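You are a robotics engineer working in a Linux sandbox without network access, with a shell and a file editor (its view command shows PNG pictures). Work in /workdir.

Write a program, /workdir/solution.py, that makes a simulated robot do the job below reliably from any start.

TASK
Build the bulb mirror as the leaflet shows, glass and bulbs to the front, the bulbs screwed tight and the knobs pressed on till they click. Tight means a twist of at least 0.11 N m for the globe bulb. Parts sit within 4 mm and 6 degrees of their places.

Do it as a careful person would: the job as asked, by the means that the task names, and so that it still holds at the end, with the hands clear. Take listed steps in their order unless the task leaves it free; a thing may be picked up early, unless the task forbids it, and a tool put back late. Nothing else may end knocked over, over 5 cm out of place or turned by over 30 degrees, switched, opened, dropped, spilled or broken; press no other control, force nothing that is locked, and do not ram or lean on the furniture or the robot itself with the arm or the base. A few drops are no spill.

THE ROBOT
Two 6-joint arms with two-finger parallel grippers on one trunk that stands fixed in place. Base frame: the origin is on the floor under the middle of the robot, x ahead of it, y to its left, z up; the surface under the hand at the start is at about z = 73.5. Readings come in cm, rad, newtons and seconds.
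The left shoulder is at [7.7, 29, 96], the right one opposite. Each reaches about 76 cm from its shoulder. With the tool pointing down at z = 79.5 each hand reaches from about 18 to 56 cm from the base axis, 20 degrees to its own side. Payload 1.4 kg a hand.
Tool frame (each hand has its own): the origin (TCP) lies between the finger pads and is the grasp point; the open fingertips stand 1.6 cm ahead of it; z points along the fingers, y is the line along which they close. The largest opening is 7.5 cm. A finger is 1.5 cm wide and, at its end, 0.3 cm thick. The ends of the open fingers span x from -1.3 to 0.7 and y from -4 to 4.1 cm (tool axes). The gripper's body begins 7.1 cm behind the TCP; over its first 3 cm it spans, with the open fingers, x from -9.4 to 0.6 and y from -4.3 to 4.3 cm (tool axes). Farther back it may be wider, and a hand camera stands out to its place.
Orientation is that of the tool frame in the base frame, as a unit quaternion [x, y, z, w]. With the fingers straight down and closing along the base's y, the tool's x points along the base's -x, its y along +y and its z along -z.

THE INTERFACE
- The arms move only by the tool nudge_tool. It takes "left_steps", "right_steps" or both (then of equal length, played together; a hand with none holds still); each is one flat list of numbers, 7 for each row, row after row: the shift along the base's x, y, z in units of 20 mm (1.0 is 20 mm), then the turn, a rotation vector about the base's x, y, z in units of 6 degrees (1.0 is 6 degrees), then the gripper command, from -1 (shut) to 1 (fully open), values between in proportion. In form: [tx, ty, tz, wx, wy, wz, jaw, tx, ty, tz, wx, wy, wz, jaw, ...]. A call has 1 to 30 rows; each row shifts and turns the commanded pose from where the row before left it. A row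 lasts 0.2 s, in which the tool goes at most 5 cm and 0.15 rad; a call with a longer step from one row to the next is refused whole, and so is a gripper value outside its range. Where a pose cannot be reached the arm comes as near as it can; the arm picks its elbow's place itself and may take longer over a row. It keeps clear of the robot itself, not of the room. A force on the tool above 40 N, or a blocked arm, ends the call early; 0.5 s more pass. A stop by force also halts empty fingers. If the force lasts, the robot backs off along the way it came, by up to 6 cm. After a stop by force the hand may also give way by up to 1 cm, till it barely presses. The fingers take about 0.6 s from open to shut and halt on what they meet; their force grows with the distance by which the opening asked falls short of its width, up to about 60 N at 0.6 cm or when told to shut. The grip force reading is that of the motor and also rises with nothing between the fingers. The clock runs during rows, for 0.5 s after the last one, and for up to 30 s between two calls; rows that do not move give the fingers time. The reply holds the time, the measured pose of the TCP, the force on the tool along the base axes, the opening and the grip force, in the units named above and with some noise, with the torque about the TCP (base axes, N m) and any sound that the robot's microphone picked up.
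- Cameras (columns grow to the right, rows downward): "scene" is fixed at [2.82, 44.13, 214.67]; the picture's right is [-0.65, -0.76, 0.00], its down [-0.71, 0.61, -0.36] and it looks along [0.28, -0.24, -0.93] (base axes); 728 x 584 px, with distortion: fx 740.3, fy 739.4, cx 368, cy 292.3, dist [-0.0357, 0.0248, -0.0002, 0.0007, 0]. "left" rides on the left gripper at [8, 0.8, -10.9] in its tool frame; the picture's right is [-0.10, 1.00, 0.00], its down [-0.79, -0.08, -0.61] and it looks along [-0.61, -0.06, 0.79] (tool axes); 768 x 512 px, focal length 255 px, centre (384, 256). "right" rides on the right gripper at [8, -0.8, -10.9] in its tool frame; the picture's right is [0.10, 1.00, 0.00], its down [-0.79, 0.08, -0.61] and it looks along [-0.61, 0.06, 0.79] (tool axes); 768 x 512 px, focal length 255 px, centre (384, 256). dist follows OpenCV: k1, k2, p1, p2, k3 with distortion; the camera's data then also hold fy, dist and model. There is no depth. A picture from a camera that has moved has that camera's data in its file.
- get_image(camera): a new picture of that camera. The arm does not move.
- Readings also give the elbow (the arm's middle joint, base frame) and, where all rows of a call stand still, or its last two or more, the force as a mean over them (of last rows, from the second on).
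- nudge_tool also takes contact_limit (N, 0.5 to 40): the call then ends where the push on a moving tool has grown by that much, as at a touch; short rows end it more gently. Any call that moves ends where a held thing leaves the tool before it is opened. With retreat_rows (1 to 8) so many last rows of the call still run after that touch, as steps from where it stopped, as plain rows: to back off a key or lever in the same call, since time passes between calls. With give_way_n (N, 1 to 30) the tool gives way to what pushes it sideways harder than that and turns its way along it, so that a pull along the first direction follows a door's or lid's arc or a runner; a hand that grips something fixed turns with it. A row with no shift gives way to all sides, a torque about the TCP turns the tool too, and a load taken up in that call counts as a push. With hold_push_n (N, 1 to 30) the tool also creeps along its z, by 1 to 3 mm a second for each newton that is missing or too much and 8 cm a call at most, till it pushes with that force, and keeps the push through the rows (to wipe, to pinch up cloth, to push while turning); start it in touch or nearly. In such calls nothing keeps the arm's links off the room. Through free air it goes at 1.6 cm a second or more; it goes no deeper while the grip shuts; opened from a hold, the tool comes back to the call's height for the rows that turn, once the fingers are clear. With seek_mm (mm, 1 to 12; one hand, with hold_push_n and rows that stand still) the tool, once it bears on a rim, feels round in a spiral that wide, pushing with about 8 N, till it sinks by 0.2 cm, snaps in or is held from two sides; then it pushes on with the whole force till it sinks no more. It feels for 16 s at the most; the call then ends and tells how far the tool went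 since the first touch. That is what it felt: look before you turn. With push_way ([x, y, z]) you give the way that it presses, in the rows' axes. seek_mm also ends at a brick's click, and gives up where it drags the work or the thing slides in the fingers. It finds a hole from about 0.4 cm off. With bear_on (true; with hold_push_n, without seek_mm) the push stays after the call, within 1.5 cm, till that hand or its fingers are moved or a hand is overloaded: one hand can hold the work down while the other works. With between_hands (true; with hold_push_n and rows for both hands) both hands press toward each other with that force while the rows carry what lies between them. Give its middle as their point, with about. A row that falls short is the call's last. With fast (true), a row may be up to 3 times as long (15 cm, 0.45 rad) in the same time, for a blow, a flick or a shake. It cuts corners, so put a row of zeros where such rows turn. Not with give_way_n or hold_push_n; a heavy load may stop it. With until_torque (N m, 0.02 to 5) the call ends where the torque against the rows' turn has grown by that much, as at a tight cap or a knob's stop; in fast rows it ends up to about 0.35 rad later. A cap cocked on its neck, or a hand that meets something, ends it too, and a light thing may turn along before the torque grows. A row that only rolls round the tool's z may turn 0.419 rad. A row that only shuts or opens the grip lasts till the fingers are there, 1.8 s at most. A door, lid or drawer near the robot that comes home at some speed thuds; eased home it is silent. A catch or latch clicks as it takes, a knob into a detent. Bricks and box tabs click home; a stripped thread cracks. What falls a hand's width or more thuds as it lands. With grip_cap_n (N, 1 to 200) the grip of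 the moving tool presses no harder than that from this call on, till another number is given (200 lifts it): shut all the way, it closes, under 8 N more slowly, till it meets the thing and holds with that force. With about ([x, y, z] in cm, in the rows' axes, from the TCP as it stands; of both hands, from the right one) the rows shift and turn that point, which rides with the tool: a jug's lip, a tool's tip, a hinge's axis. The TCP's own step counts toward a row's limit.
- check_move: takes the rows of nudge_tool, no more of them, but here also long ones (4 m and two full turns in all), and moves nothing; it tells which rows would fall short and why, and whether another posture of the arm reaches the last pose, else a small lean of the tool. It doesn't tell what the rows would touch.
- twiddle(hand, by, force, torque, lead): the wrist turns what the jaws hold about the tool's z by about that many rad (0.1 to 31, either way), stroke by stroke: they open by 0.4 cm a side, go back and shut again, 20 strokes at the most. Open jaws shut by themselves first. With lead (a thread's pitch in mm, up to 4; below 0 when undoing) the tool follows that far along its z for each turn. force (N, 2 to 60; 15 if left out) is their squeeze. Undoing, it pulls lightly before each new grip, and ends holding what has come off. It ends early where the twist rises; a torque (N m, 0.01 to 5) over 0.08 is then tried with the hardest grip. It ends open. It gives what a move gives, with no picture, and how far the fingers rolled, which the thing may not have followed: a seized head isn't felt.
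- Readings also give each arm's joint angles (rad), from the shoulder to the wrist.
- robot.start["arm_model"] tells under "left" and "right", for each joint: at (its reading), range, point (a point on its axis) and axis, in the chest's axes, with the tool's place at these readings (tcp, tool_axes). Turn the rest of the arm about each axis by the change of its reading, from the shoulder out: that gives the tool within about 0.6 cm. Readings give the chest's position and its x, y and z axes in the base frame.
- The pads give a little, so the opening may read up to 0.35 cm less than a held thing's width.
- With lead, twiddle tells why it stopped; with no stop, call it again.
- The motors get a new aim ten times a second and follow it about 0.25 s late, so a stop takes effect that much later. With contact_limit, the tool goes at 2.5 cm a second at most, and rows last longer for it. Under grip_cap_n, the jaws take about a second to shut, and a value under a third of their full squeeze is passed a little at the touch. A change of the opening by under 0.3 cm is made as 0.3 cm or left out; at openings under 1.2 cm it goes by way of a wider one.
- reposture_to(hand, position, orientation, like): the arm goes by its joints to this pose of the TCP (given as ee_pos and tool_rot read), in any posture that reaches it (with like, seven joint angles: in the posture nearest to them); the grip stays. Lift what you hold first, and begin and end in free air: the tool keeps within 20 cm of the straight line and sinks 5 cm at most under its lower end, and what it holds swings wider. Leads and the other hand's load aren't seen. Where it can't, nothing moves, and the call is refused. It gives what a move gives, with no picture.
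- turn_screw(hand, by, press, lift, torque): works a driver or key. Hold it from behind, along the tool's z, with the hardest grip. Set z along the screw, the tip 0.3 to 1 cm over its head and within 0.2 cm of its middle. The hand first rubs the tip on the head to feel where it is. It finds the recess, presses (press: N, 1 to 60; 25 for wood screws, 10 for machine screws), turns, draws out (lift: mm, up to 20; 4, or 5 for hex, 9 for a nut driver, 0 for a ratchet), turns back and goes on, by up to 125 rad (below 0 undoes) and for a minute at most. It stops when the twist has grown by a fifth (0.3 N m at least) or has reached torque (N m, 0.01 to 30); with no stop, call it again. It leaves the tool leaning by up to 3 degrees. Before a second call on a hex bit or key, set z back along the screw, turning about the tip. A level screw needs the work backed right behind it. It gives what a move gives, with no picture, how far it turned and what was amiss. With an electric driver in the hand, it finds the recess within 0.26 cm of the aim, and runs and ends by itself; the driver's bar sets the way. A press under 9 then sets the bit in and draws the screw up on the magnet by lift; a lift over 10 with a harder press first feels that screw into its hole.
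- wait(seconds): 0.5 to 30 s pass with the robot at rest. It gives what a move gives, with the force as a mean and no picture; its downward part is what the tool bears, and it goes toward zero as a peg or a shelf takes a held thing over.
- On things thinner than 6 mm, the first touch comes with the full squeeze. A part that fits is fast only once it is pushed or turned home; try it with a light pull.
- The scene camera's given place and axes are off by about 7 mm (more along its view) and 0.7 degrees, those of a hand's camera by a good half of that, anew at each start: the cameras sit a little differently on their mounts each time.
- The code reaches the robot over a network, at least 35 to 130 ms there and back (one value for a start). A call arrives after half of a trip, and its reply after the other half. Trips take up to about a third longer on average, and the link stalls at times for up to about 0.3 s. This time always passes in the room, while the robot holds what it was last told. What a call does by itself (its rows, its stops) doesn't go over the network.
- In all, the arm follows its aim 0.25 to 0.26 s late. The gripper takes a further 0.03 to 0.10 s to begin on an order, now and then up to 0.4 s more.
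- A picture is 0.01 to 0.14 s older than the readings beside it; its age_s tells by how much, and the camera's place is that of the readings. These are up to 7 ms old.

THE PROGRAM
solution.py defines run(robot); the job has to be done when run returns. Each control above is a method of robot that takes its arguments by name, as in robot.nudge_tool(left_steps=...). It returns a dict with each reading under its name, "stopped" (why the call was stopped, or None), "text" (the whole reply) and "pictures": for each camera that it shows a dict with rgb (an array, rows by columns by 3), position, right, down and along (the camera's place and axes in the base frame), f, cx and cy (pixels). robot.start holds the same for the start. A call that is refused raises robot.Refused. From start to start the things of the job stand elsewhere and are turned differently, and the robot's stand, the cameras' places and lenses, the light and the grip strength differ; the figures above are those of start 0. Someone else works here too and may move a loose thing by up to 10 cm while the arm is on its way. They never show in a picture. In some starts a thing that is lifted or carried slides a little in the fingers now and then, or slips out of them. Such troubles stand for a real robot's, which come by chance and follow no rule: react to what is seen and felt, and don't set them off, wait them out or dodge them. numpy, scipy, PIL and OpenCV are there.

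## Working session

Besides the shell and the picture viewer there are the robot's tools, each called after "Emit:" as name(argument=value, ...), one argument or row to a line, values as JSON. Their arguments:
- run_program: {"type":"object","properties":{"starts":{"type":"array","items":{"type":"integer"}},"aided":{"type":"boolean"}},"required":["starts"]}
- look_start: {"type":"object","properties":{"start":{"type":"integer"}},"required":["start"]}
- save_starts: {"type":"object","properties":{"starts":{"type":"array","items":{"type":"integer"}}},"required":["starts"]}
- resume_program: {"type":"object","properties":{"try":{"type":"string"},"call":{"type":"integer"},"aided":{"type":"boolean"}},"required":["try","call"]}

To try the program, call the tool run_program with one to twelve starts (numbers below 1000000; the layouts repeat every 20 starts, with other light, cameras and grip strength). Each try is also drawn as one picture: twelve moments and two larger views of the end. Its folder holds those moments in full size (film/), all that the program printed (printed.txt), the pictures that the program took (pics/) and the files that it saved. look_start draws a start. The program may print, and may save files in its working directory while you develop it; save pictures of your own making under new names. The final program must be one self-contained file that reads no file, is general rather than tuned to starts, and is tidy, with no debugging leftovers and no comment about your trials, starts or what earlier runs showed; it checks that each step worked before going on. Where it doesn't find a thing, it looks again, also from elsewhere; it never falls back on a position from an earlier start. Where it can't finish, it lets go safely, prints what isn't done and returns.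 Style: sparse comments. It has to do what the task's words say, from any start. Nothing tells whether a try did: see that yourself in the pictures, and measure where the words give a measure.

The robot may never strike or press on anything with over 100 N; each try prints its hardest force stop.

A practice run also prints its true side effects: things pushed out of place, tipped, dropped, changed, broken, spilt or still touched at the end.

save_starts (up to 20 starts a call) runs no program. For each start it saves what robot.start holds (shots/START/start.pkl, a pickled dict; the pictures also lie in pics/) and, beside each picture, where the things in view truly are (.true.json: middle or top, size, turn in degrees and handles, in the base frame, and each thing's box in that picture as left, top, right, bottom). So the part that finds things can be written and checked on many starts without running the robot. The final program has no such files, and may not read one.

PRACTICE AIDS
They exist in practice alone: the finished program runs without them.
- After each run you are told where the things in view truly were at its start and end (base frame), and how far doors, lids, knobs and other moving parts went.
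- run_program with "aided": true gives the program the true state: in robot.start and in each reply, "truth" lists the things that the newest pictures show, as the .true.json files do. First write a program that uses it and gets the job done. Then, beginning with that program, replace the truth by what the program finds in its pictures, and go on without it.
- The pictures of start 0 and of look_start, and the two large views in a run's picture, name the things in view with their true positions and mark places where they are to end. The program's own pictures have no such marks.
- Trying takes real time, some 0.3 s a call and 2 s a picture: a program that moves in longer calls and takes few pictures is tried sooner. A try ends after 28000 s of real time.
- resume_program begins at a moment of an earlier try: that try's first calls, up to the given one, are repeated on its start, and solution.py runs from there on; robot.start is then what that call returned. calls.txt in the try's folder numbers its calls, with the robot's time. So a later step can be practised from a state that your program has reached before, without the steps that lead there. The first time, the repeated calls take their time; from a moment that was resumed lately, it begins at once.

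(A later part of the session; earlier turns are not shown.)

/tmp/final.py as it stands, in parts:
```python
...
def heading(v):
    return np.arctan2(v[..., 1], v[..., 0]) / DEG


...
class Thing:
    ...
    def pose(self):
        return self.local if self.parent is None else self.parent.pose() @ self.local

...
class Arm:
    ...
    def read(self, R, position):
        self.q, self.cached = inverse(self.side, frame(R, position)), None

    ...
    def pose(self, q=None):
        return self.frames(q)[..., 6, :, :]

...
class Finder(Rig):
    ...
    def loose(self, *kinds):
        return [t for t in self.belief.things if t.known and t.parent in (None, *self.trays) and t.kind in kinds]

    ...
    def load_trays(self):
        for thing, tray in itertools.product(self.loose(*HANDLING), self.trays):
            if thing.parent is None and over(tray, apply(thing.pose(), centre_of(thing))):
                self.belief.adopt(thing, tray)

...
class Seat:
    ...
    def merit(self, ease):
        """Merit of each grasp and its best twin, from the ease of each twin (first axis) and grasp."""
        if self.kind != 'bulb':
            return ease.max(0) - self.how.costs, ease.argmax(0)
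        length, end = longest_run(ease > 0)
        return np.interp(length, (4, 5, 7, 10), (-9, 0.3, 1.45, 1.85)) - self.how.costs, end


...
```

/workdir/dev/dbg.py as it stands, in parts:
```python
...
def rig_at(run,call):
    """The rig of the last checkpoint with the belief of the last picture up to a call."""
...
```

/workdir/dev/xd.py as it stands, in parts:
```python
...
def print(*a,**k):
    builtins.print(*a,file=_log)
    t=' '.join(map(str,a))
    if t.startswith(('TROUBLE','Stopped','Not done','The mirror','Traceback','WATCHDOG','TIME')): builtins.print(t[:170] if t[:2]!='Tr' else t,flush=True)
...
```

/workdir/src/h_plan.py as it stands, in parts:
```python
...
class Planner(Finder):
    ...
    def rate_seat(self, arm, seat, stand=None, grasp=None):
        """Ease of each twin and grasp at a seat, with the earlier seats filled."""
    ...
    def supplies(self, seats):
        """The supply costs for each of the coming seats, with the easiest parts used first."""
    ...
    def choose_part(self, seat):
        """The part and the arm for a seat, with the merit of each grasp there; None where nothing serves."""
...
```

```bash
cd /workdir && sed -n 275,420p src/j_fit.py; sed -n 1,75p src/i_hands.py
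```

```text
        options = [(arm, grasp, *stroke_of(ease)) for arm in self.free_arms()
                   for grasp, ease in zip(seat.how.grasps, self.rate_seat(arm, seat).T)]
        arm, grasp, start, span = max(options, key=lambda option: option[3] - 90 * abs(option[1][0, 2]))
        if span < 45:
            return False
        bulb, grasp = seat.thing, seat.how.twins[start] @ grasp
        self.close_in(arm, bulb, inv(bulb.pose()) @ self.hub(seat, bulb) @ grasp, 2 * BULB_RADIUS + 1.2)
        self.tighten(arm, seat, arm, grasp, span)
        self.leave(arm, seat, arm)
        return True

    def fix(self, seat, thing, height=0.0):
        home = inv(self.base.pose()) @ self.seat_pose(seat) @ move(0, 0, height)
        self.belief.put(thing, self.base, home, spread((0.04, 0.04, 0.15), (0.6, 0.6, 0.5)), home)
        seat.thing = thing

    def insert(self, arm, seat, thing, viewer, span):
        """Slides or screws a lined-up part home; tells whether it got there."""
        if thing.kind == 'bulb':
            return self.screw_in(arm, seat, thing, viewer, span)
        self.press(arm, thing, self.seat_pose(seat), viewer)
        self.relax(arm)
        if thing.kind == 'knob':
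            home = self.heard('snap', 'click')
        else:
            self.belief.loosen(thing, spread((0.15, 0.02, 0.15), (0.6, 2, 0.6)), EYE)
            self.jostle()
            self.spot(viewer, thing)
            home = self.miss(thing, self.seat_pose(seat))[1] < 0.4
        self.note('pressed', arm, thing, self.seat_pose(seat))
        if home:
            self.fix(seat, thing)
        return home

    def withdraw(self, arm, seat, thing):
        goal = self.seat_pose(seat)
        arm.anchor()
        self.line(arm, move(goal[:3, 2] * (seat.how.stroke + 2 - self.miss(thing, goal)[1])) @ arm.pose(), 0.8)
        self.belief.loosen(thing, spread((0.1, 0.02, 0.1), (1, 3, 1)), EYE)
        self.jostle(ROCKING * (thing.kind == 'bulb'))
        self.spot(arm, thing)

    def fit(self, arm, seat, thing):
        """Puts a held part into its seat."""
        for _ in range(4):
            if thing.kind == 'bulb':
                self.show(arm, thing)
            span = self.orient(arm, seat, thing)
            viewer = self.line_up(arm, seat, thing)
            self.note('lined up')
            if self.insert(arm, seat, thing, viewer, span):
                break
            self.withdraw(arm, seat, thing)
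        else:
            raise Failed(f'the {thing.kind} does not go in')
        self.leave(arm, seat, viewer)

    def leave(self, arm, seat, viewer):
        """Lets go of a fitted part and sees that it stays."""
        thing, seat.done = seat.thing, True
        self.let_go(arm, arm.gap + 0.1 + 0.2 * (thing.kind == 'bulb'))
        self.jostle(ROCKING * (thing.kind == 'bulb'))
        if not any(self.in_seat(self.look(eye), seat) for eye in dict.fromkeys((arm, viewer))):
            raise Lost(thing)
        self.note('left', arm, thing, self.base.pose() @ seat.local, 10 * self.set_back(seat) if thing.kind == 'bulb' else 0)

    def in_seat(self, view, seat):
        thing = seat.thing
        seen = self.sighted(view, thing, [(thing, spread((0.1, 0.1, 0.5), 1), thing.local)])
        aside, height = min(self.miss(thing, T) for T in (self.seat_pose(seat), self.base.pose() @ seat.local))
        return seen and aside < 0.45 and height < (0.9 if thing.kind == 'bulb' else 0.45)


# ---------------------------------------------------------------- looking, picking and moving things

class Lost(Failed):
    """A thing is not where it was believed to be."""

    def __init__(self, thing, dropped=False):
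        super().__init__(f'the {thing.kind} ' + ('has slipped from the fingers' if dropped else 'is not where it was'))
        self.thing, self.dropped = thing, dropped


GRIP = {'post': 55, 'rail': 55, 'pane': 55, 'bulb': 20, 'knob': 55, 'finial': 25}
RATTLE = {'bulb': (spread((0.05, 0.05, 0.1), (8, 8, 0)), PIVOT),
          'pane': (spread((0.25, 0.05, 0.03), (1.8, 0, 0.3)), EYE)}


def rattled(thing, share=1.0):
    """How a part may have shifted in its holder."""
    sigma, pivot = RATTLE[thing.kind]
    return thing, share * sigma, thing.local @ pivot


def side_pose(arm):
    return tool((27, 42 * arm.side, 104), 20 * arm.side, 15)


def centred(local, thing):
    """A part's pose in the hand once the pads have squared it up."""
    axes = local[:3, :3]
    k = abs(axes[1]).argmax()
    if thing.kind not in SMALL:
        twist = np.cross(axes[:, k] * np.sign(axes[1, k]), Y)
    else:
        twist = np.zeros(3) if thing.kind == 'bulb' else np.cross(axes[:, 2], unit(axes[:, 2] * (1, 0, 1)))
    local = exp6(np.r_[0, 0, 0, twist]) @ local
    return move(-Y * apply(local, centre_of(thing))[1]) @ local


class Hands(Planner):
    """Skills of the two hands."""

    yielding = False

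    def note(self, *words):
        pass

    def send(self, arm, path, **options):
        through = super().send(arm, path, **options)
        for hand in self.belief.arms:
            thing = self.held(hand)
            if thing and hand.gap < max(HANDLING[thing.kind].widths.min() - 0.7, 0.08):
                self.belief.put(thing, None, thing.pose(), spread(0.1, 1))
                raise Lost(thing, dropped=True)
        idle = self.other(arm)
        if self.crowded() and not self.held(idle) and not self.yielding:
            self.yielding = True
            try:
                with suppress(Blocked):
                    self.go(idle, side_pose(idle))
            finally:
                self.yielding = False
        return through

    def sighted(self, view, thing, shifts=()):
        """Whether a thing shows in a picture, if need be after allowing for shifts (what, how much, about where)."""
        found = view.matches.get(thing)
        for shift in shifts:
            if found is None or found.good:
                break
            before = self.belief.P.copy()
            self.belief.loosen(*shift)
            found = self.belief.match(view, thing)
            if found and found.good and found.score > 0.5:
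                self.belief.update(*found.measurement)
```

```bash
cd /workdir && for r in 165 178 168; do echo == $r; grep -v "^  look\|^reach\|^press\|^near\|^seen\|^haul\|^push" runs/033_start$r/log.txt | cut -c1-170 | head -50; done; cat dev/dbg.py | head -60
```

```text
== 165
  found frame tray [34.11 26.74 73.5 ] -91.0 
  found bulb tray [ 35.84 -34.02  73.5 ] -93.0 
  found base [39.36 -2.11 73.48] -96.0 
  found rail [39.95 35.06 75.48] -1.0 
  found post [28.96 27.34 75.47] -91.0 
  found post [28.69 19.65 75.41] -91.0 
  found finial [25.71 17.49 73.89] 0.0 
  found finial [25.72 17.43 73.88] -0.0 again
  found finial [23.64 33.23 73.89] 0.0 
  found finial [23.58 33.24 73.9 ] 0.0 again
  found knob [ 24.32 -36.92  73.89] 0.0 
  found knob [ 24.35 -36.83  73.89] 0.0 again
  found knob [ 24.35 -29.78  73.9 ] -0.0 
  found knob [ 24.33 -29.75  73.89] 0.0 again
checkpoint surveyed 38 t 73.4
STAND [37.63 -3.22] -20.0 3
drag left 7 7
SEAT 0 post left
   !57 stopped in row 7 (left hand): the force on the tool passed its limit at 43 N (the readings 
TROUBLE 58 Lost('the post is not where it was') reach_in < close_in < seize < pick < fetch < fill < <lambda>
SEAT 0 post left
TROUBLE 65 Failed('the post has been moved') close_in < seize < pick < fetch < fill < <lambda>
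STAND [47.63 -5.22] -9.999999999999984 2
drag right 15 15
drag right 3 3
SEAT 0 post left
grasp post 103 [ 0.01  0.09 -0.06] [-0.21  0.22  0.29]
checkpoint fetched 106 t 193.8
checkpoint lined up 117 t 216.1
wriggled 121 d [ 0.13 -0.35  1.14] [-1.1 -0.1 -1.2] sd [1.2 0.7 1.1] F [-0.76  1.1  -3.2 ] gap 3.55
wriggled 127 d [-0.07 -0.23 -0.06] [-0.3 -0.2  0.1] sd [1.3 0.8 1.2] F [ 0.27  0.23 -1.8 ] gap 3.55
left 133 d [ 0.   -0.01  0.07] [ 0.1  0.3 -0.2] sd [0.3 0.4 0.3] F [ 1.47  1.09 -0.61] gap 4.56 0.0
checkpoint done 133 t 241.5
SEAT 1 post left
grasp post 139 [-0.04 -0.02 -0.05] [ 0.03 -0.04  0.07]
checkpoint fetched 142 t 256.0
checkpoint lined up 153 t 274.6
wriggled 157 d [-0.03 -0.5   1.44] [-1.4 -0.  -0.1] sd [1.  0.8 0.9] F [ 0.54  0.47 -2.9 ] gap 3.57
wriggled 163 d [ 0.2  -0.25  0.04] [ 0.1 -0.3 -0.3] sd [1.1 0.9 1. ] F [-0.26  2.78 -3.41] gap 3.57
left 168 d [ 0.01 -0.01  0.13] [ 0.2  0.3 -0.1] sd [0.4 0.5 0.5] F [ 0.94  0.52 -1.1 ] gap 4.58 0.0
checkpoint done 168 t 298.3
TROUBLE 168 NoPlan('there is no place for the mirror from which a pane can be fitted') choose_stand < relocate < fill < <lambda>
TROUBLE 169 NoPlan('there is no place for the mirror from which a pane can be fitted') choose_stand < relocate < fill < <lambda>
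WATCHDOG 169
== 178
  found base [54.23 16.85 73.5 ] -106.0 
  found frame tray [51.68 50.95 73.5 ] -88.0 
  found bulb tray [ 49.54 -12.78  73.5 ] -85.0 
  found rail [51.99 59.83 75.46] 5.0 
  found post [41.76 51.11 75.48] -85.0 
  found post [42.37 43.55 75.42] -86.0 
  found finial [36.88 52.13 73.89] -0.0 
  found finial [36.87 51.96 73.88] -0.0 again
  found finial [41.78 33.51 73.5 ] 0.0 
  found finial [41.87 33.53 73.5 ] -0.0 again
  found knob [ 37.61 -17.96  73.91] 0.0 
  found knob [ 37.62 -17.87  73.91] -0.0 again
  found knob [36.99 -9.88 73.93] 0.0 
  found knob [36.98 -9.89 73.91] 0.0 again
checkpoint surveyed 31 t 62.8
STAND [46.21 17.45] 30.00000000000001 14
grasp finial 38 [-0.03 -0.05 -0.  ] [ 0.56 -0.17 -0.15]
drag left 17 17
SEAT 0 post left
drag left 19 19
TROUBLE 84 Failed('the post has been moved') close_in < seize < pick < fetch < fill < <lambda>
SEAT 0 post left
grasp post 92 [ 0.01 -0.04  0.18] [ 0.61  0.15 -0.58]
checkpoint fetched 95 t 186.2
checkpoint lined up 107 t 218.2
wriggled 117 d [-0.04  0.07  0.  ] [ 0.1 -0.2  0.1] sd [1.2 0.7 0.9] F [ 1.06  0.68 -1.7 ] gap 3.56
left 123 d [ 0.04 -0.02  0.07] [0.8 0.1 0.3] sd [0.3 0.4 0.3] F [ 1.44  1.15 -1.89] gap 4.58 0.0
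checkpoint done 123 t 240.3
STAND [62.21 17.45] -9.213864076586628e-15 1
shove left [-6.4 -6. ] 1 16
   !130 stopped in row 8 (left hand): the force on the tool changed by as much as was asked; the c 
guess [ 46.44  17.48 -62.34]
truly [ 46.56  17.55 -63.88]
shove left [-9.6 -6. ] 1 8
   !144 stopped in row 7 (left hand): the force on the tool changed by as much as was asked; the c 
guess [ 49.03  18.03 -73.95]
truly [ 48.77  18.46 -73.72]
shove left [-3.2 -6. ] 1 20
guess [ 62.15  18.36 -87.16]
truly [ 62.62  19.96 -87.85]
shove left [-14.5   0. ] 0 3
guess [ 62.71  17.91 -87.86]
truly [ 62.62  18.44 -87.53]
SEAT 1 post left
grasp post 187 [ 0.02  0.08 -0.1 ] [-0.2   0.2   0.03]
checkpoint fetched 190 t 368.1
checkpoint lined up 199 t 384.2
wriggled 209 d [ 0.13 -0.19 -0.07] [ 0.2 -0.2 -0.7] sd [1.  0.8 1.1] F [ 0.22  5.21 -4.48] gap 3.56
left 215 d [-0.03  0.02  0.  ] [ 0.   0.2 -0.4] sd [0.3 0.4 0.3] F [ 0.55  1.18 -0.2 ] gap 4.55 0.0
checkpoint done 215 t 406.0
== 168
  found base [51.01  1.54 73.5 ] -92.0 
  found frame tray [48.59 32.79 73.49] -82.0 
  found bulb tray [ 50.89 -29.24  73.51] -89.0 
  found rail [49.53 40.33 75.46] 7.0 
  found post [39.64 31.18 75.48] -83.0 
  found post [43.58 26.51 75.42] -97.0 
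  found finial [40.07 20.05 73.89] 0.0 
  found finial [40.1  20.11 73.89] -0.0 again
  found finial [35.72 19.74 73.89] -0.0 
  found finial [35.69 19.76 73.89] -0.0 again
  found knob [ 37.8  -25.67  73.9 ] 0.0 
  found knob [ 37.88 -25.67  73.92] 0.0 again
  found knob [ 37.92 -33.68  73.91] 0.0 
  found knob [ 37.74 -33.62  73.92] 0.0 again
checkpoint surveyed 31 t 60.3
STAND [39.02  1.55] -20.0 3
drag left 17 17
TROUBLE 34 Lost('the base is not where it was') close_in < drag < slide_base < relocate < fill < <lambda>
  found base [59.67  1.38 73.45] -93.0 
TROUBLE 38 NoPlan('there is no place for the mirror from which a post can be fitted') choose_stand < relocate < fill < <lambda>
TROUBLE 38 NoPlan('there is no place for the mirror from which a post can be fitted') choose_stand < relocate < fill < <lambda>
TROUBLE 38 NoPlan('there is no place for the mirror from which a post can be fitted') choose_stand < relocate < fill < <lambda>
TROUBLE 38 NoPlan('there is no place for the mirror from which a post can be fitted') choose_stand < relocate < fill < <lambda>
TROUBLE 38 NoPlan('there is no place for the mirror from which a post can be fitted') choose_stand < relocate < fill < <lambda>
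TROUBLE 38 NoPlan('there is no place for the mirror from which a post can be fitted') choose_stand < relocate < fill < <lambda>
TROUBLE 38 NoPlan('there is no place for the mirror from which a post can be fitted') choose_stand < relocate < fill < <lambda>
TROUBLE 38 NoPlan('there is no place for the mirror from which a post can be fitted') choose_stand < relocate < fill < <lambda>
Not done: still to fit: post, post, pane, rail, finial, finial, knob, knob, bulb, bulb, bulb, bulb, bulb, bulb.
TIME 193 57
import pickle,time,os
np.set_printoptions(precision=2,suppress=True,linewidth=200)
class Spy:
    """Counts calls and keeps the truth."""
    def __init__(s,robot):
        s.robot=robot; s.start=robot.start; s.Refused=robot.Refused; s.calls=0; s.pics=0; s.truth={}; s.note(robot.start); s.t0=time.time(); watchdog(s)
    def note(s,r):
        s.last=r.get('truth') or []
        for t in s.last: s.truth[(t['name'],round(t['centre'][0]),round(t['centre'][1]))]=t
    def __getattr__(s,name):
        f=getattr(s.robot,name)
        def call(**k):
            r=f(**k); s.calls+=1; s.note(r)
            with open('log.pkl','ab') as o: pickle.dump((s.calls,name,k,{a:b for a,b in r.items() if a not in('pictures','truth')}),o)
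            if name!='get_image':
                ex=[l for l in r['text'].split('\n') if l and not l.startswith(('time_s','left_','right_','chest','left joints','right joints','stops so far','hardest press','stopped in row'))]
                if ex or r['stopped']: print(f'   !{s.calls}',(r['stopped'] or '')[:90],' | '.join(ex)[:400])
            return r
        return call
def snap(rig,view,tag=''):
    s=rig.robot; s.pics+=1; b=rig.belief
    cv2.imwrite(f'p{s.calls:04d}.jpg',view.rgb[:,:,::-1],[1,97])
    P=b.P; b.P=None; blob=pickle.dumps((b,b.arms.index(view.arm),P.astype(np.float32) if os.environ.get('FULL') else None)); b.P=P
    open(f'p{s.calls:04d}.pkl','wb').write(blob)
def brief(m): return ' '.join(f"{t.kind[:2]}{x.score:.2f}/{x.surprise:.0f}/{x.doubt:.0f}" for t,x in m.items())
import sys,types,__main__
class Pk(pickle.Pickler):
    def reducer_override(s,o):
        if isinstance(o,type) and globals().get(o.__name__) is o and o.__module__==__name__: return (eval,('__import__("sys").DEVG["%s"]'%o.__name__,))
        return NotImplemented
    def persistent_id(s,o):
        if isinstance(o,Shape):
            return next((k for k in SHAPES if SHAPES[k] is o),'knob')
        if isinstance(o,(Spy,View)): return 'none'
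class Un(pickle.Unpickler):
    def persistent_load(s,k): return SHAPES.get(k)
sys.DEVG=globals()
def dump(o,f): Pk(open(f,'wb')).dump(o)
def load(f): return Un(open(f,'rb')).load()
def snap(rig,view):
    s=rig.robot; s.pics+=1; b=rig.belief
    cv2.imwrite(f'p{s.calls:04d}.jpg',view.rgb[:,:,::-1],[1,97])
    P=b.P; b.P=np.diag(P).copy(); dump((b,view.arm,s.last),f'p{s.calls:04d}.pkl'); b.P=P
def checkpoint(rig,tag=''):
    r=rig.reply; rig.reply=None; dump((rig,rig.robot.calls),f'c{rig.robot.calls:04d}.pkl'); rig.reply=r; print('checkpoint',tag,rig.robot.calls,'t',r['time_s'])
def restore(robot,run,call):
    rig,n=load(f'/workdir/runs/{run}/c{call:04d}.pkl'); rig.robot=Spy(robot); rig.robot.calls=n; rig.reply=robot.start; rig.sounds=[]
    for a in rig.belief.arms:
        off=norm(forward(a.side,a.q)[:3,3]-robot.start[a.name+'_ee_pos']); print('resume off',off); assert off<0.4
    return rig

def calls(run):
    f=open(__import__('glob').glob(f'/workdir/runs/{run}*')[0]+'/log.pkl','rb'); L=[]
    while 1:
        try: L.append(pickle.load(f))
        except EOFError: return L
import faulthandler,threading
LIMIT=1500
def watchdog(spy):
    def loop():
```

```bash
cd /workdir && sed -n 60,120p dev/dbg.py; cat dev/lib.py; cat dev/lay.py; ls runs/033_start165/c*.pkl runs/033_start178/c*.pkl runs/033_start168/c*.pkl; ls runs/033_start168 | tail -30 | tr '\n' ' '
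```

```text
    def loop():
        last,t=-1,time.time()
        while 1:
            time.sleep(5)
            if spy.calls!=last: last,t=spy.calls,time.time()
            if time.time()-t>300 or time.time()-spy.t0>LIMIT:
                print('WATCHDOG',spy.calls,flush=True); faulthandler.dump_traceback(open('hang.txt','w')); os._exit(3)
    threading.Thread(target=loop,daemon=True).start()
def at_picture(run,check,call,errors=True):
    """The rig of a checkpoint with the arms as they stood at a later picture."""
    run=__import__('glob').glob(f'/workdir/runs/{run}*')[0]
    s,n=load(f'{run}/c{check:04d}.pkl'); b,a,tr=load(f'{run}/p{call:04d}.pkl'); arm=s.belief.arms[b.arms.index(a)]
    for x,y in zip(s.belief.arms,b.arms):
        x.age(abs(x.q-y.q).max()); x.q,x.gap,x.way,x.cached=y.q,y.gap,y.way,None
    return s,View(arm,cv2.imread(f'{run}/p{call:04d}.jpg')[:,:,::-1].copy())
def rig_at(run,call):
    """The rig of the last checkpoint with the belief of the last picture up to a call."""
    import glob; run=glob.glob(f'/workdir/runs/{run}*')[0]
    last=lambda k: max(n for n in (int(f[-8:-4]) for f in glob.glob(f'{run}/{k}[0-9]*.pkl')) if n<=call)
    s,n=load(f'{run}/c{last("c"):04d}.pkl'); b,a,tr=load(f'{run}/p{last("p"):04d}.pkl')
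    old=s.belief.things+s.belief.arms; m=dict(zip(b.things+b.arms,old))
    for new,t in m.items():
        for k,v in new.__dict__.items():
            if k!='belief': t.__dict__[k]=m.get(v,v) if k=='parent' else v
    class R: calls=call
    s.robot=R; return s
import pickle,json,glob,sys,time
for _f in sorted(glob.glob('/workdir/src/[a-x]_*.py')): exec(compile(open(_f).read(),_f,'exec'))
np.set_printoptions(precision=2,suppress=True,linewidth=200)
exec(open('/workdir/dev/aid.py').read())
class Fake:
    def __init__(s,i): s.start=pickle.load(open(f'/workdir/shots/{i}/start.pkl','rb'))
def room_of(x0): return np.array([TABLE_BOX,fixed_box((0,-100,0),(30,100,30),move(x0+20.5,0,TABLE)@ry(30)),fixed_box((x0+28,-100,105),(150,100,140))])
def layout(i,cls=None):
    rig=(cls or Planner)(Fake(i)); T={}
    for f in sorted(glob.glob(f'/workdir/shots/{i}/pics/*.true.json')):
        for t in json.load(open(f))['things']: T[(t['name'],tuple(t['centre']))]=t
    b=rig.belief; P={}
    for t in T.values():
        k,M=from_truth(t)
        if k in SHAPES and 'tray' not in k: th=rig.base if k=='base' else b.add(k); b.put(th,None,M,np.zeros(6)); P.setdefault(k,[]).append(th)
    th=rig.bulb_tray; b.put(th,None,P['pane'][0].pose()@inv(PANE_SLOT),np.zeros(6)); P['bulb tray']=[th]
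    for t in P['pane']+P['bulb']: b.put(t,th,inv(th.pose())@t.pose(),np.zeros(6))
    r=P['rail'][0].pose(); M=move(r[0,3],r[1,3],TABLE)@rz(heading(r[:3,0])-90)@move(7.6,-2.2,0)
    th=rig.frame_tray; b.put(th,None,M,np.zeros(6)); P['frame tray']=[th]
    x0=P['bulb tray'][0].pose()[0,3]; rig.room=room_of(x0); rig.front_edge=x0-17
    rig.middle=(P['bulb tray'][0].pose()[1,3]+M[1,3])/2
    return rig,P
runs/033_start165/c0038.pkl
runs/033_start165/c0106.pkl
runs/033_start165/c0117.pkl
runs/033_start165/c0133.pkl
runs/033_start165/c0142.pkl
runs/033_start165/c0153.pkl
runs/033_start165/c0168.pkl
runs/033_start168/c0031.pkl
runs/033_start178/c0031.pkl
runs/033_start178/c0095.pkl
runs/033_start178/c0107.pkl
runs/033_start178/c0123.pkl
runs/033_start178/c0190.pkl
runs/033_start178/c0199.pkl
runs/033_start178/c0215.pkl
p0010.pkl p0012.jpg p0012.pkl p0014.jpg p0014.pkl p0016.jpg p0016.pkl p0018.jpg p0018.pkl p0020.jpg p0020.pkl p0022.jpg p0022.pkl p0024.jpg p0024.pkl p0026.jpg p0026.pkl p0029.jpg p0029.pkl p0031.jpg p0031.pkl p0034.jpg p0034.pkl p0036.jpg p0036.pkl p0038.jpg p0038.pkl pics printed.txt solution.py 
```

```bash
cd /workdir && cat > dev/t1.py <<'E'
exec(open('/workdir/dev/lib.py').read()); exec(open('/workdir/dev/dbg.py').read()); exec(open('/workdir/dev/common.py').read())
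f=lambda T:'(%.0f,%.0f|%.0f)'%(*T[:2,3],heading(T[:3,1]))
import inspect
src=open('/workdir/src/h_plan.py').read()
def show(run,call,first,served=False):
    s=rig_at(run,call); s.retrying=False
    print(run,call,'base',f(s.base.pose()),'edge',s.front_edge,'trays',[f(t.pose()) for t in s.trays],s.homes.keys())
    for t in s.loose('post','pane','rail'): print('  ',t.kind,t.pose()[:3,3],t.parent and t.parent.kind)
    s.load_trays()
    seats=[x for x in s.seats[first:] if not x.done]
    sup=s.supplies(seats)
    for x,c in zip(seats,sup): print('  supply',x.kind,{a.name:round(float(v.min()),2) for a,v in c.items()})
    if not s.seats[0].done or 1:
        print('  choose_part',s.choose_part(seats[0]) and s.choose_part(seats[0])[1].name)
        for a in s.belief.arms: print('   merit',a.name,seats[0].merit(s.rate_seat(a,seats[0]))[0].max())
    return s,seats
if __name__=='__main__':
    show('033_start165',65,0); show('033_start165',168,2); show('033_start178',123,1); show('033_start178',215,2); show('033_start168',38,0)
E
time python dev/t1.py
```

```text
033_start165 65 base (38,-3|-17) edge 19.63124418999911 trays ['(36,-34|-2)', '(38,27|-1)'] dict_keys([])
   pane [ 47.63 -34.85  74.1 ] bulb tray
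   rail [39.74 34.99 75.46] frame tray
   post [28.7  27.25 75.48] frame tray
   post [28.62 19.53 75.19] frame tray
  supply post {'left': 0.0, 'right': 2.33}
  supply post {'left': 0.0, 'right': 2.33}
  supply pane {'left': 2.32, 'right': 0.0}
  supply rail {'left': 0.0, 'right': 20.0}
  supply finial {'left': 0.0, 'right': 0.0}
  supply finial {'left': 0.0, 'right': 20.0}
  supply knob {'left': 0.0, 'right': 0.0}
  supply knob {'left': 20.0, 'right': 0.0}
  supply bulb {'left': 20.0, 'right': 0.0}
  supply bulb {'left': 20.0, 'right': 0.0}
  supply bulb {'left': 20.0, 'right': 0.0}
  supply bulb {'left': 20.0, 'right': 0.0}
  supply bulb {'left': 20.0, 'right': 0.0}
  supply bulb {'left': 20.0, 'right': 0.0}
  choose_part left
   merit left 1.7279999999999998
   merit right 1.628
033_start165 168 base (47,-5|-7) edge 19.63124418999911 trays ['(36,-34|-2)', '(38,27|-1)'] dict_keys([])
   pane [ 47.9  -34.84  74.14] bulb tray
   rail [39.86 34.99 75.46] frame tray
  supply pane {'left': 2.32, 'right': 0.0}
  supply rail {'left': 0.0, 'right': 20.0}
  supply finial {'left': 0.0, 'right': 0.0}
  supply finial {'left': 0.0, 'right': 20.0}
  supply knob {'left': 0.0, 'right': 0.0}
  supply knob {'left': 20.0, 'right': 0.0}
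  supply bulb {'left': 20.0, 'right': 0.0}
  supply bulb {'left': 20.0, 'right': 0.0}
  supply bulb {'left': 20.0, 'right': 0.0}
  supply bulb {'left': 20.0, 'right': 0.0}
  supply bulb {'left': 20.0, 'right': 0.0}
  supply bulb {'left': 20.0, 'right': 0.0}
  choose_part None
   merit left -9.02
   merit right -9.02
033_start178 123 base (46,17|29) edge 32.21406456074652 trays ['(49,-13|4)', '(40,51|5)'] dict_keys([<__main__.Thing object at 0x7f3c47d64950>])
   pane [ 60.47 -12.34  74.07] bulb tray
   rail [41.31 58.83 75.59] frame tray
   post [31.75 52.81 75.69] frame tray
  supply post {'left': 0.55, 'right': 2.9}
  supply pane {'left': 0.66, 'right': 0.57}
  supply rail {'left': 0.0, 'right': 20.0}
  supply finial {'left': 0.0, 'right': 20.0}
  supply finial {'left': 0.0, 'right': 20.0}
  supply knob {'left': 0.0, 'right': 0.0}
  supply knob {'left': 0.0, 'right': 0.0}
  supply bulb {'left': 0.0, 'right': 0.0}
  supply bulb {'left': 0.0, 'right': 0.0}
  supply bulb {'left': 20.0, 'right': 0.0}
  supply bulb {'left': 20.0, 'right': 0.0}
  supply bulb {'left': 20.0, 'right': 0.0}
  supply bulb {'left': 0.0, 'right': 0.0}
  choose_part None
   merit left 1.7279999999999998
   merit right 1.6459228549300091
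033_start178 215 base (63,18|2) edge 32.21406456074652 trays ['(49,-14|4)', '(40,51|5)'] dict_keys([<__main__.Thing object at 0x7f3c47d74cb0>])
   pane [ 60.18 -12.73  74.04] bulb tray
   rail [41.47 58.58 75.54] frame tray
  supply pane {'left': 0.66, 'right': 0.57}
  supply rail {'left': 0.0, 'right': 20.0}
  supply finial {'left': 0.0, 'right': 20.0}
  supply finial {'left': 0.0, 'right': 20.0}
  supply knob {'left': 0.0, 'right': 0.0}
  supply knob {'left': 0.0, 'right': 0.0}
  supply bulb {'left': 0.0, 'right': 0.0}
  supply bulb {'left': 0.0, 'right': 0.0}
  supply bulb {'left': 0.0, 'right': 0.0}
  supply bulb {'left': 20.0, 'right': 0.0}
  supply bulb {'left': 20.0, 'right': 0.0}
  supply bulb {'left': 20.0, 'right': 0.0}
  choose_part None
   merit left -9.02
   merit right -9.02
033_start168 38 base (50,1|-3) edge 33.01697230846895 trays ['(50,-30|0)', '(48,32|6)'] dict_keys([])
   pane [ 61.06 -29.5   73.97] bulb tray
   rail [49.48 40.34 75.42] frame tray
   post [39.53 31.28 75.43] frame tray
   post [43.48 26.57 75.45] frame tray
  supply post {'left': 0.0, 'right': 2.35}
  supply post {'left': 0.0, 'right': 2.37}
  supply pane {'left': 2.89, 'right': 0.57}
  supply rail {'left': 0.0, 'right': 20.0}
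  supply finial {'left': 0.0, 'right': 0.0}
  supply finial {'left': 0.0, 'right': 0.0}
  supply knob {'left': 0.0, 'right': 0.0}
  supply knob {'left': 20.0, 'right': 0.0}
  supply bulb {'left': 20.0, 'right': 0.0}
  supply bulb {'left': 20.0, 'right': 0.0}
  supply bulb {'left': 20.0, 'right': 0.0}
  supply bulb {'left': 20.0, 'right': 0.0}
  supply bulb {'left': 20.0, 'right': 0.0}
  supply bulb {'left': 20.0, 'right': 0.0}
  choose_part left
   merit left 1.7279999999999998
   merit right 1.7279999999999998
real	0m9.580s
user	0m9.507s
sys	0m0.136s
```

```bash
cd /workdir && ls runs/033_start165/p00[5-9]*.pkl runs/033_start165/p010*.pkl runs/033_start168/p003*.pkl | tr '\n' ' '; sed -n '/checkpoint surveyed/,/checkpoint fetched/p' runs/033_start165/log.txt | cut -c1-200 | grep -v "^haul"; sed -n '/^drag left 19/,/checkpoint fetched/p' runs/033_start178/log.txt | cut -c1-200 | grep -v "^haul"
```

```text
runs/033_start165/p0051.pkl runs/033_start165/p0054.pkl runs/033_start165/p0056.pkl runs/033_start165/p0060.pkl runs/033_start165/p0062.pkl runs/033_start165/p0065.pkl runs/033_start165/p0069.pkl runs/033_start165/p0071.pkl runs/033_start165/p0081.pkl runs/033_start165/p0084.pkl runs/033_start165/p0086.pkl runs/033_start165/p0097.pkl runs/033_start165/p0100.pkl runs/033_start165/p0102.pkl runs/033_start165/p0106.pkl runs/033_start165/p0109.pkl runs/033_start168/p0031.pkl runs/033_start168/p0034.pkl runs/033_start168/p0036.pkl runs/033_start168/p0038.pkl checkpoint surveyed 38 t 73.4
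STAND [37.63 -3.22] -20.0 3
drag left 7 7
  look 41 l ba0.85/2/1 po0.04/0/1 fr0.15/0/1 fi0.53/2/1
reach base [ 2.4 -1.6 -0.3]
  look 43 l ba0.85/1/1 po0.04/0/1 fr0.09/0/1 fi0.50/1/1
reach base [ 0.7 -2.2 -0.3]
  look 51 l po0.08/2/3 fr0.60/1/2 fi0.72/2/2 ba0.87/1/10
SEAT 0 post left
  look 54 l ra0.69/2/2 fr0.86/0/1 po0.83/2/0 po0.04/0/1 ba0.84/2/1
reach post [0.3 0.4 7.2]
  look 56 l fr0.84/0/1 ra0.65/0/1 po0.80/1/0 po0.05/0/1 ba0.85/2/1
   !57 stopped in row 7 (left hand): the force on the tool passed its limit at 43 N (the readings 
reach post [1.6 2.  7. ]
TROUBLE 58 Lost('the post is not where it was') reach_in < close_in < seize < pick < fetch < fill < <lambda>
  look 60 l fr0.88/1/1 fi0.77/0/1 ba0.85/2/1 ra0.79/0/4 po0.75/0/5 po0.46/7/5
  look 62 l fr0.84/2/2 po0.81/2/1 fi0.66/0/0 ba0.84/0/0 po0.24/4/9
SEAT 0 post left
  look 65 l fr0.85/1/2 po0.74/1/1 ra0.82/1/1 ba0.85/2/1 po0.59/8/9
TROUBLE 65 Failed('the post has been moved') close_in < seize < pick < fetch < fill < <lambda>
STAND [47.63 -5.22] -9.999999999999984 2
drag right 15 15
  look 69 r bu0.89/1/3 bu0.85/1/1 bu0.70/2/1 bu0.87/1/1 kn0.89/1/1 bu0.65/1/0 ba0.86/3/1 bu0.64/2/1 pa0.80/1/1
reach base [-3.6  0.   0. ]
  look 71 r bu0.67/1/1 ba0.85/2/1 kn0.92/1/1 bu0.84/1/0 bu0.82/1/0 bu0.87/1/0 bu0.73/1/0 bu0.69/1/0 pa0.78/0/1
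reach base [-2.4 -0.5  0.7]
  look 81 r bu0.88/1/3 bu0.49/1/1 bu0.73/1/1 pa0.62/1/1 ba0.88/2/17
drag right 3 3
  look 84 r ba0.90/3/2 bu0.50/2/1 bu0.82/1/1 bu0.65/1/1 pa0.59/2/1
reach base [-2.6 -0.1  1. ]
  look 86 r ba0.87/1/1 bu0.45/1/1 bu0.89/0/1 bu0.70/0/1 pa0.67/1/0
reach base [-1.3 -0.5  1.2]
  look 97 r bu0.52/1/2 bu0.89/1/1 bu0.74/1/0 pa0.62/1/1 ba0.90/1/16
SEAT 0 post left
  look 100 l fr0.83/1/2 ra0.70/0/1 po0.82/1/0 po0.76/1/1 ba0.81/2/1
reach post [-1.  -0.2 -1.2]
  look 102 l fr0.83/0/1 ra0.70/1/1 po0.82/1/0 po0.73/1/0 ba0.77/1/0
reach post [ 0.7  0.8 -0.6]
grasp post 103 [ 0.01  0.09 -0.06] [-0.21  0.22  0.29]
  look 106 l fr0.85/1/2 ra0.67/1/1 po0.67/2/1 ba0.82/1/1 po0.79/1/3
checkpoint fetched 106 t 193.8
drag left 19 19
  look 69 l po0.10/5/2 po0.52/1/3 fi0.52/2/1 fr0.79/1/1 fi0.66/2/2 ra0.66/4/1
reach frame tray [-0.2 -1.4 -0.9]
  look 71 l po0.56/1/2 po0.06/0/1 fr0.52/1/1 ra0.60/4/1 fi0.61/1/1 fi0.50/2/1
reach frame tray [ 0.6 -0.9 -0.1]
  look 81 l fi0.29/0/1 fi0.18/3/2 po0.20/3/2 fr0.90/1/13 ra0.66/3/1 po0.04/1/1
  look 84 l fr0.79/1/3 ra0.61/3/2 po0.04/0/1 po0.56/3/1 ba0.69/3/2
TROUBLE 84 Failed('the post has been moved') close_in < seize < pick < fetch < fill < <lambda>
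SEAT 0 post left
  look 88 l fr0.77/1/2 po0.71/1/1 ra0.77/2/1 po0.68/1/0 ba0.76/2/1
reach post [-0.1 -0.1  1.5]
  look 90 l fr0.70/1/1 po0.68/3/1 ra0.77/2/1 po0.73/1/0 ba0.76/1/1
reach post [-2.4 -1.4  0.5]
reach post [ 0.7 -0.2 -1. ]
grasp post 92 [ 0.01 -0.04  0.18] [ 0.61  0.15 -0.58]
  look 95 l fr0.76/2/2 ra0.78/1/1 po0.70/1/0 ba0.77/2/1 po0.53/2/3
checkpoint fetched 95 t 186.2
```

```bash
cd /workdir && python dev/ov.py 033_start165 3 0.6 0 52 54 56 59 61 63 2>&1 | tail -3; cat dev/ov.py
```

```text
             ~~~~^^^^^^^^^^^^^^^^^^^^^^^^^^^^
  File "<string>", line 39, in load
FileNotFoundError: [Errno 2] No such file or directory: '/workdir/runs/033_start165/p0052.pkl'
exec(open('/workdir/dev/lib.py').read()); exec(open('/workdir/dev/dbg.py').read())
# ov.py run cols scale crop calls...
run=glob.glob(f'/workdir/runs/{sys.argv[1]}*')[0]; cols=int(sys.argv[2]); k=float(sys.argv[3]); crop=sys.argv[4]; ims=[]
for c in sys.argv[5:]:
    raw=c.endswith('r'); c=c.rstrip('r')
    b,arm,tr=load(f'{run}/p{int(c):04d}.pkl'); rgb=cv2.imread(f'{run}/p{int(c):04d}.jpg')[:,:,::-1].copy()
    v=View(arm,rgb); im=draw(b,v,k,[] if False else None) if not raw else cv2.resize(rgb[:,:,::-1],None,fx=k,fy=k,interpolation=cv2.INTER_CUBIC)
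    if crop.startswith('c'):
        x,y,h=map(int,crop[1:].split(',')); x0,y0,x1,y1=x-h,y-h,x+h,y+h
    elif crop.startswith('t'):
        a=b.arms[0 if crop[1]=='l' else 1]; th=[t for t in b.things if t.parent is a]; p=(th[0].pose() if th else a.pose())[:3,3]
        x,y=project(arm.camera(),p)[0].astype(int); h=int(crop[2:]); x=np.clip(x,h,768-h); y=np.clip(y,h,512-h); x0,y0,x1,y1=x-h,y-h,x+h,y+h
    elif crop!='-': x0,y0,x1,y1=map(int,crop.split(','))
    if crop!='-': im=im[int(y0*k):int(y1*k),int(x0*k):int(x1*k)].copy()
    cv2.putText(im,c+arm.name[0],(4,14),0,0.5,(0,0,255),1); ims.append(im)
tile(ims,cols)
```

```bash
cd /workdir && python dev/ov.py 033_start165 2 0.9 - 54 56 60 65 2>&1 | tail -3
```

```text
(no output)
```

View /workdir/v/a.png

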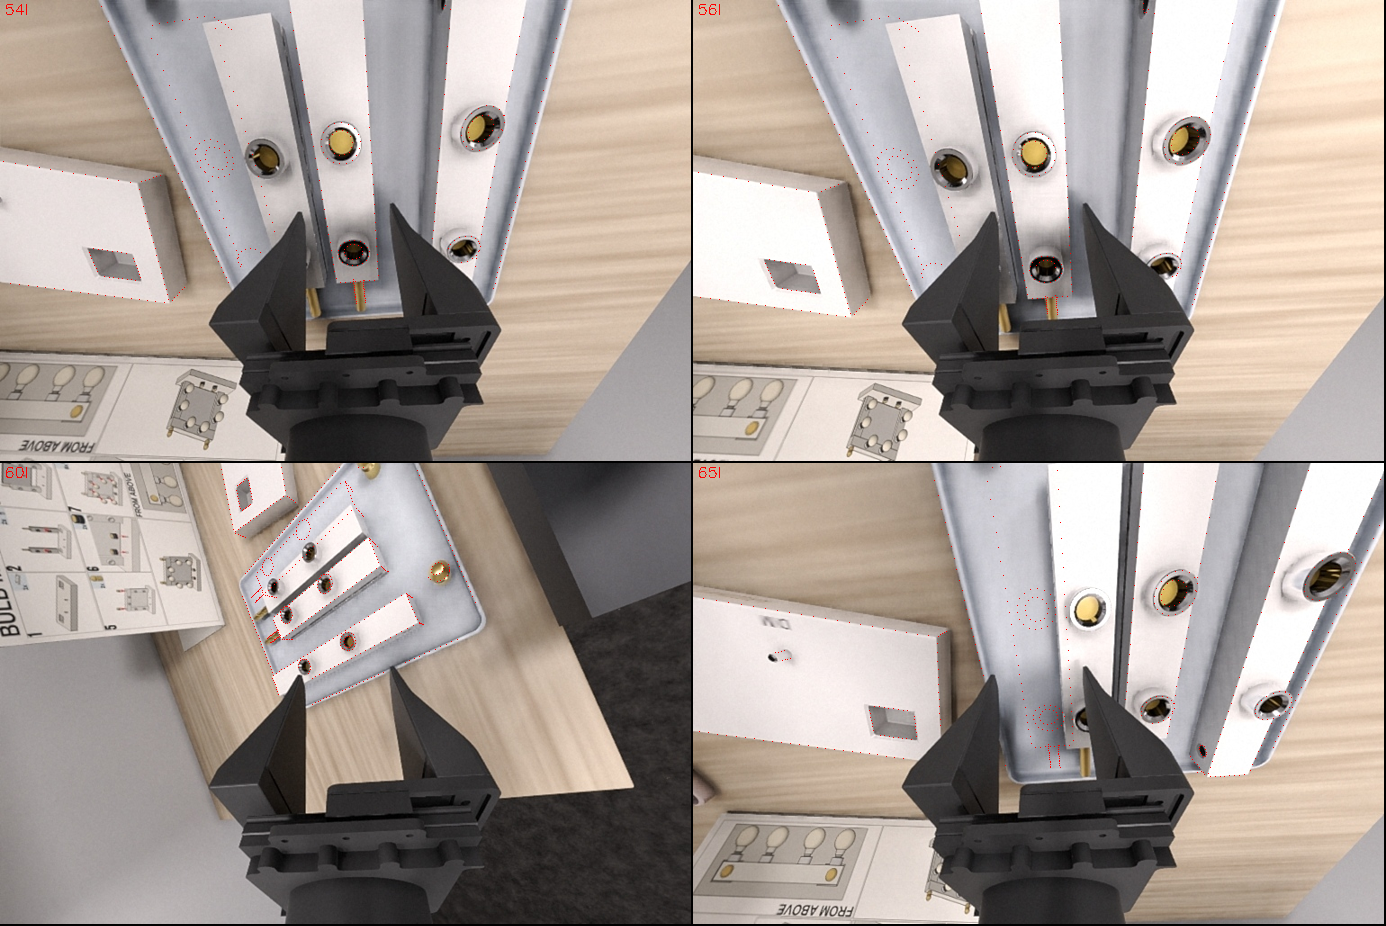

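```bash
cd /workdir && sed -n 62,125p src/i_hands.py; grep -n "class Match" -A32 src/c_see.py src/*.py | head -60 | cut -d- -f2- | cut -c1-150; grep -n "def observe" -A40 src/*.py | cut -d- -f3- | cut -c1-150
```

```text
                self.yielding = False
        return through

    def sighted(self, view, thing, shifts=()):
        """Whether a thing shows in a picture, if need be after allowing for shifts (what, how much, about where)."""
        found = view.matches.get(thing)
        for shift in shifts:
            if found is None or found.good:
                break
            before = self.belief.P.copy()
            self.belief.loosen(*shift)
            found = self.belief.match(view, thing)
            if found and found.good and found.score > 0.5:
                self.belief.update(*found.measurement)
                view.matches.update(self.belief.observe(view))
            else:
                self.belief.P = before
            found = view.matches.get(thing)
        return bool(found and found.good)

    def mirror_seen(self, share=0.0):
        """Whether the newest picture shows more than a share of the mirror, perhaps a little off its place."""
        shifts = [(self.base, spread((k, k, 0.02), (0.1, 0.1, 4 * k))) for k in (0.3, 1.1)]
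        matches = self.view.matches
        parts = [t for t in self.mirror() if t in matches and t.kind in ('base', 'post', 'rail')]

        def agreed():
            return sum(matches[t].size * (matches[t].good - share) for t in parts) > 0

        return agreed() or any(not matches[t].good and self.sighted(self.view, t, shifts) and agreed() for t in parts)

    def spot(self, arm, thing):
        """Looks at a thing that lies on the table or is held."""
        view = self.look(arm)
        if thing is self.base:
            return self.mirror_seen(0.5)
        if isinstance(thing.parent, Arm):
            shifts = [(thing, spread((k, 0.02, k), (1, 8 * k, 1)), EYE) for k in (0.25, 0.7)]
        else:
            movers = [t for t in (thing.parent, thing) if t and not self.sighted(view, t)]
            shifts = [(t, spread((k, k, 0.03), (0.2, 0.2, 4 * k))) for k in (0.4, 1.2) for t in movers]
            if thing.kind in RATTLE and thing.parent:
                shifts = [rattled(thing, 1.5)] + shifts
        return self.sighted(view, thing, shifts)

    def sweep_boxes(self, arm, sweep):
        load = self.held(arm)
        carried = [load.boxes(arm.pose(q) @ load.local) for q in sweep if load]
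        return np.vstack([arm.boxes(q, 1) for q in sweep] + carried)

    def watch(self, arm, points, sweep=(), near=(13, 28), rate=lambda sight: 0):
        """Brings the arm's camera to bear on points, clear of the other arm's coming poses (joint readings)."""
        boxes = np.vstack([self.obstacles(arm)] + ([self.sweep_boxes(self.other(arm), sweep)] if len(sweep) else []))
        for count in (4000, 24000):
            q, seen, eye = vantages(self, arm, points, boxes, self.obstacles(arm, sight=True), near, count)
            if not seen.any():
                continue
            sight = eye - points.mean(0)
            score = 3 * seen / seen.max() - norm(sight) / 12 - abs(q - arm.q).max(1) / 4 + rate(unit(sight))
            for k in np.argsort(-score)[:3]:
                with suppress(Blocked):
                    self.go(arm, q[k])
                    return True
        return False
src/c_see.py:351:class Match:
352-    def __init__(self, score, surprise, doubt, size, twist, measurement):
353-        self.score, self.surprise, self.doubt, self.size = score, surprise, doubt, size
354-        self.twist, self.measurement = twist, measurement
355-        self.good = score > 0.4 + min(doubt, 20) / 150 and surprise < 5.5
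-
src/c_see.py:351:class Match:
352-    def __init__(self, score, surprise, doubt, size, twist, measurement):
353-        self.score, self.surprise, self.doubt, self.size = score, surprise, doubt, size
354-        self.twist, self.measurement = twist, measurement
355-        self.good = score > 0.4 + min(doubt, 20) / 150 and surprise < 5.5
src/c_see.py:332:    def observe(self, view, things=None):
        """Corrects the belief by a picture; where one odd match spoils others, it starts over with that one last."""
        eye, before = view.arm.camera()[:3, 3], self.state()
        things = [t for t in things or self.things if t.known and norm(t.pose()[:3, 3] - eye) < 65]
        things.sort(key=lambda t: np.trace(self.doubt(t, view.arm, t.pose()[:3, 3]))
                    + 0.05 / (1 + len(t.shape.probes)) + (t.kind == 'pane'))
        matches = self.absorb(view, things)
        odd = [t for t, found in matches.items() if found.good and (found.surprise > 2.2 or found.doubt > 8)]
        if odd and any(found.score < 0.3 and found.size > 40 for found in matches.values()):
            after = self.state()
            self.revert(before)
            others = self.absorb(view, sorted(things, key=lambda t: t in odd))
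            if sum(m.score * m.size for m in others.values()) > sum(m.score * m.size for m in matches.values()):
                matches = others
            else:
                self.revert(after)
        return matches


class Match:
    def __init__(self, score, surprise, doubt, size, twist, measurement):
        self.score, self.surprise, self.doubt, self.size = score, surprise, doubt, size
        self.twist, self.measurement = twist, measurement
        self.good = score > 0.4 + min(doubt, 20) / 150 and surprise < 5.5
```

```bash
cd /workdir && python - <<'E'
import glob,re
# how often do loose posts/rails show a very low score right before a reach?
for f in sorted(glob.glob('runs/03[0-3]*/log.txt')+glob.glob('runs/02[6-9]*/log.txt')):
    L=open(f).read().split('\n'); out=[]
    for i,l in enumerate(L[:-1]):
        if l.startswith('  look') and L[i+1].startswith(('reach','TROUBLE')):
            m=[(k,float(v)) for k,v in re.findall(r'(po|ra|pa)(\d\.\d\d)/',l) if float(v)<0.22]
            if m: out.append(l.split()[1]+':'+L[i+1].split()[1][:5]+str(m).replace("'",''))
    if out: print(f[5:18],' '.join(out)[:330])
E
```

```text
028_start63/l 236:236[(po, 0.09), (pa, 0.21)]
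028_start70/l 86:86[(po, 0.08)] 563:563[(po, 0.21)]
029_start88/l 140:post[(pa, 0.02)]
029_start99/l 56:post[(po, 0.11)] 58:post[(po, 0.07)] 95:95[(po, 0.1)]
030_start108/ 64:base[(pa, 0.19)]
030_start113/ 227:227[(po, 0.18)]
031_start121/ 238:base[(pa, 0.16)] 240:base[(pa, 0.12)]
031_start122/ 323:finia[(ra, 0.16)]
031_start128/ 486:knob[(po, 0.18)] 488:knob[(po, 0.2)]
033_start147/ 59:frame[(po, 0.13)] 107:107[(po, 0.08)]
033_start161/ 356:finia[(po, 0.14), (po, 0.19)]
033_start162/ 326:finia[(ra, 0.07), (pa, 0.13)] 328:finia[(ra, 0.13)]
033_start165/ 41:base[(po, 0.04)] 43:base[(po, 0.04)] 54:post[(po, 0.04)]
033_start176/ 297:base[(pa, 0.17)] 312:base[(pa, 0.16)] 314:base[(pa, 0.07)] 326:base[(pa, 0.14)] 328:base[(pa, 0.06)] 1007:1007[(pa, 0.11)]
033_start178/ 54:base[(po, 0.03)] 69:frame[(po, 0.1)] 71:frame[(po, 0.06)] 84:84[(po, 0.04)]
```

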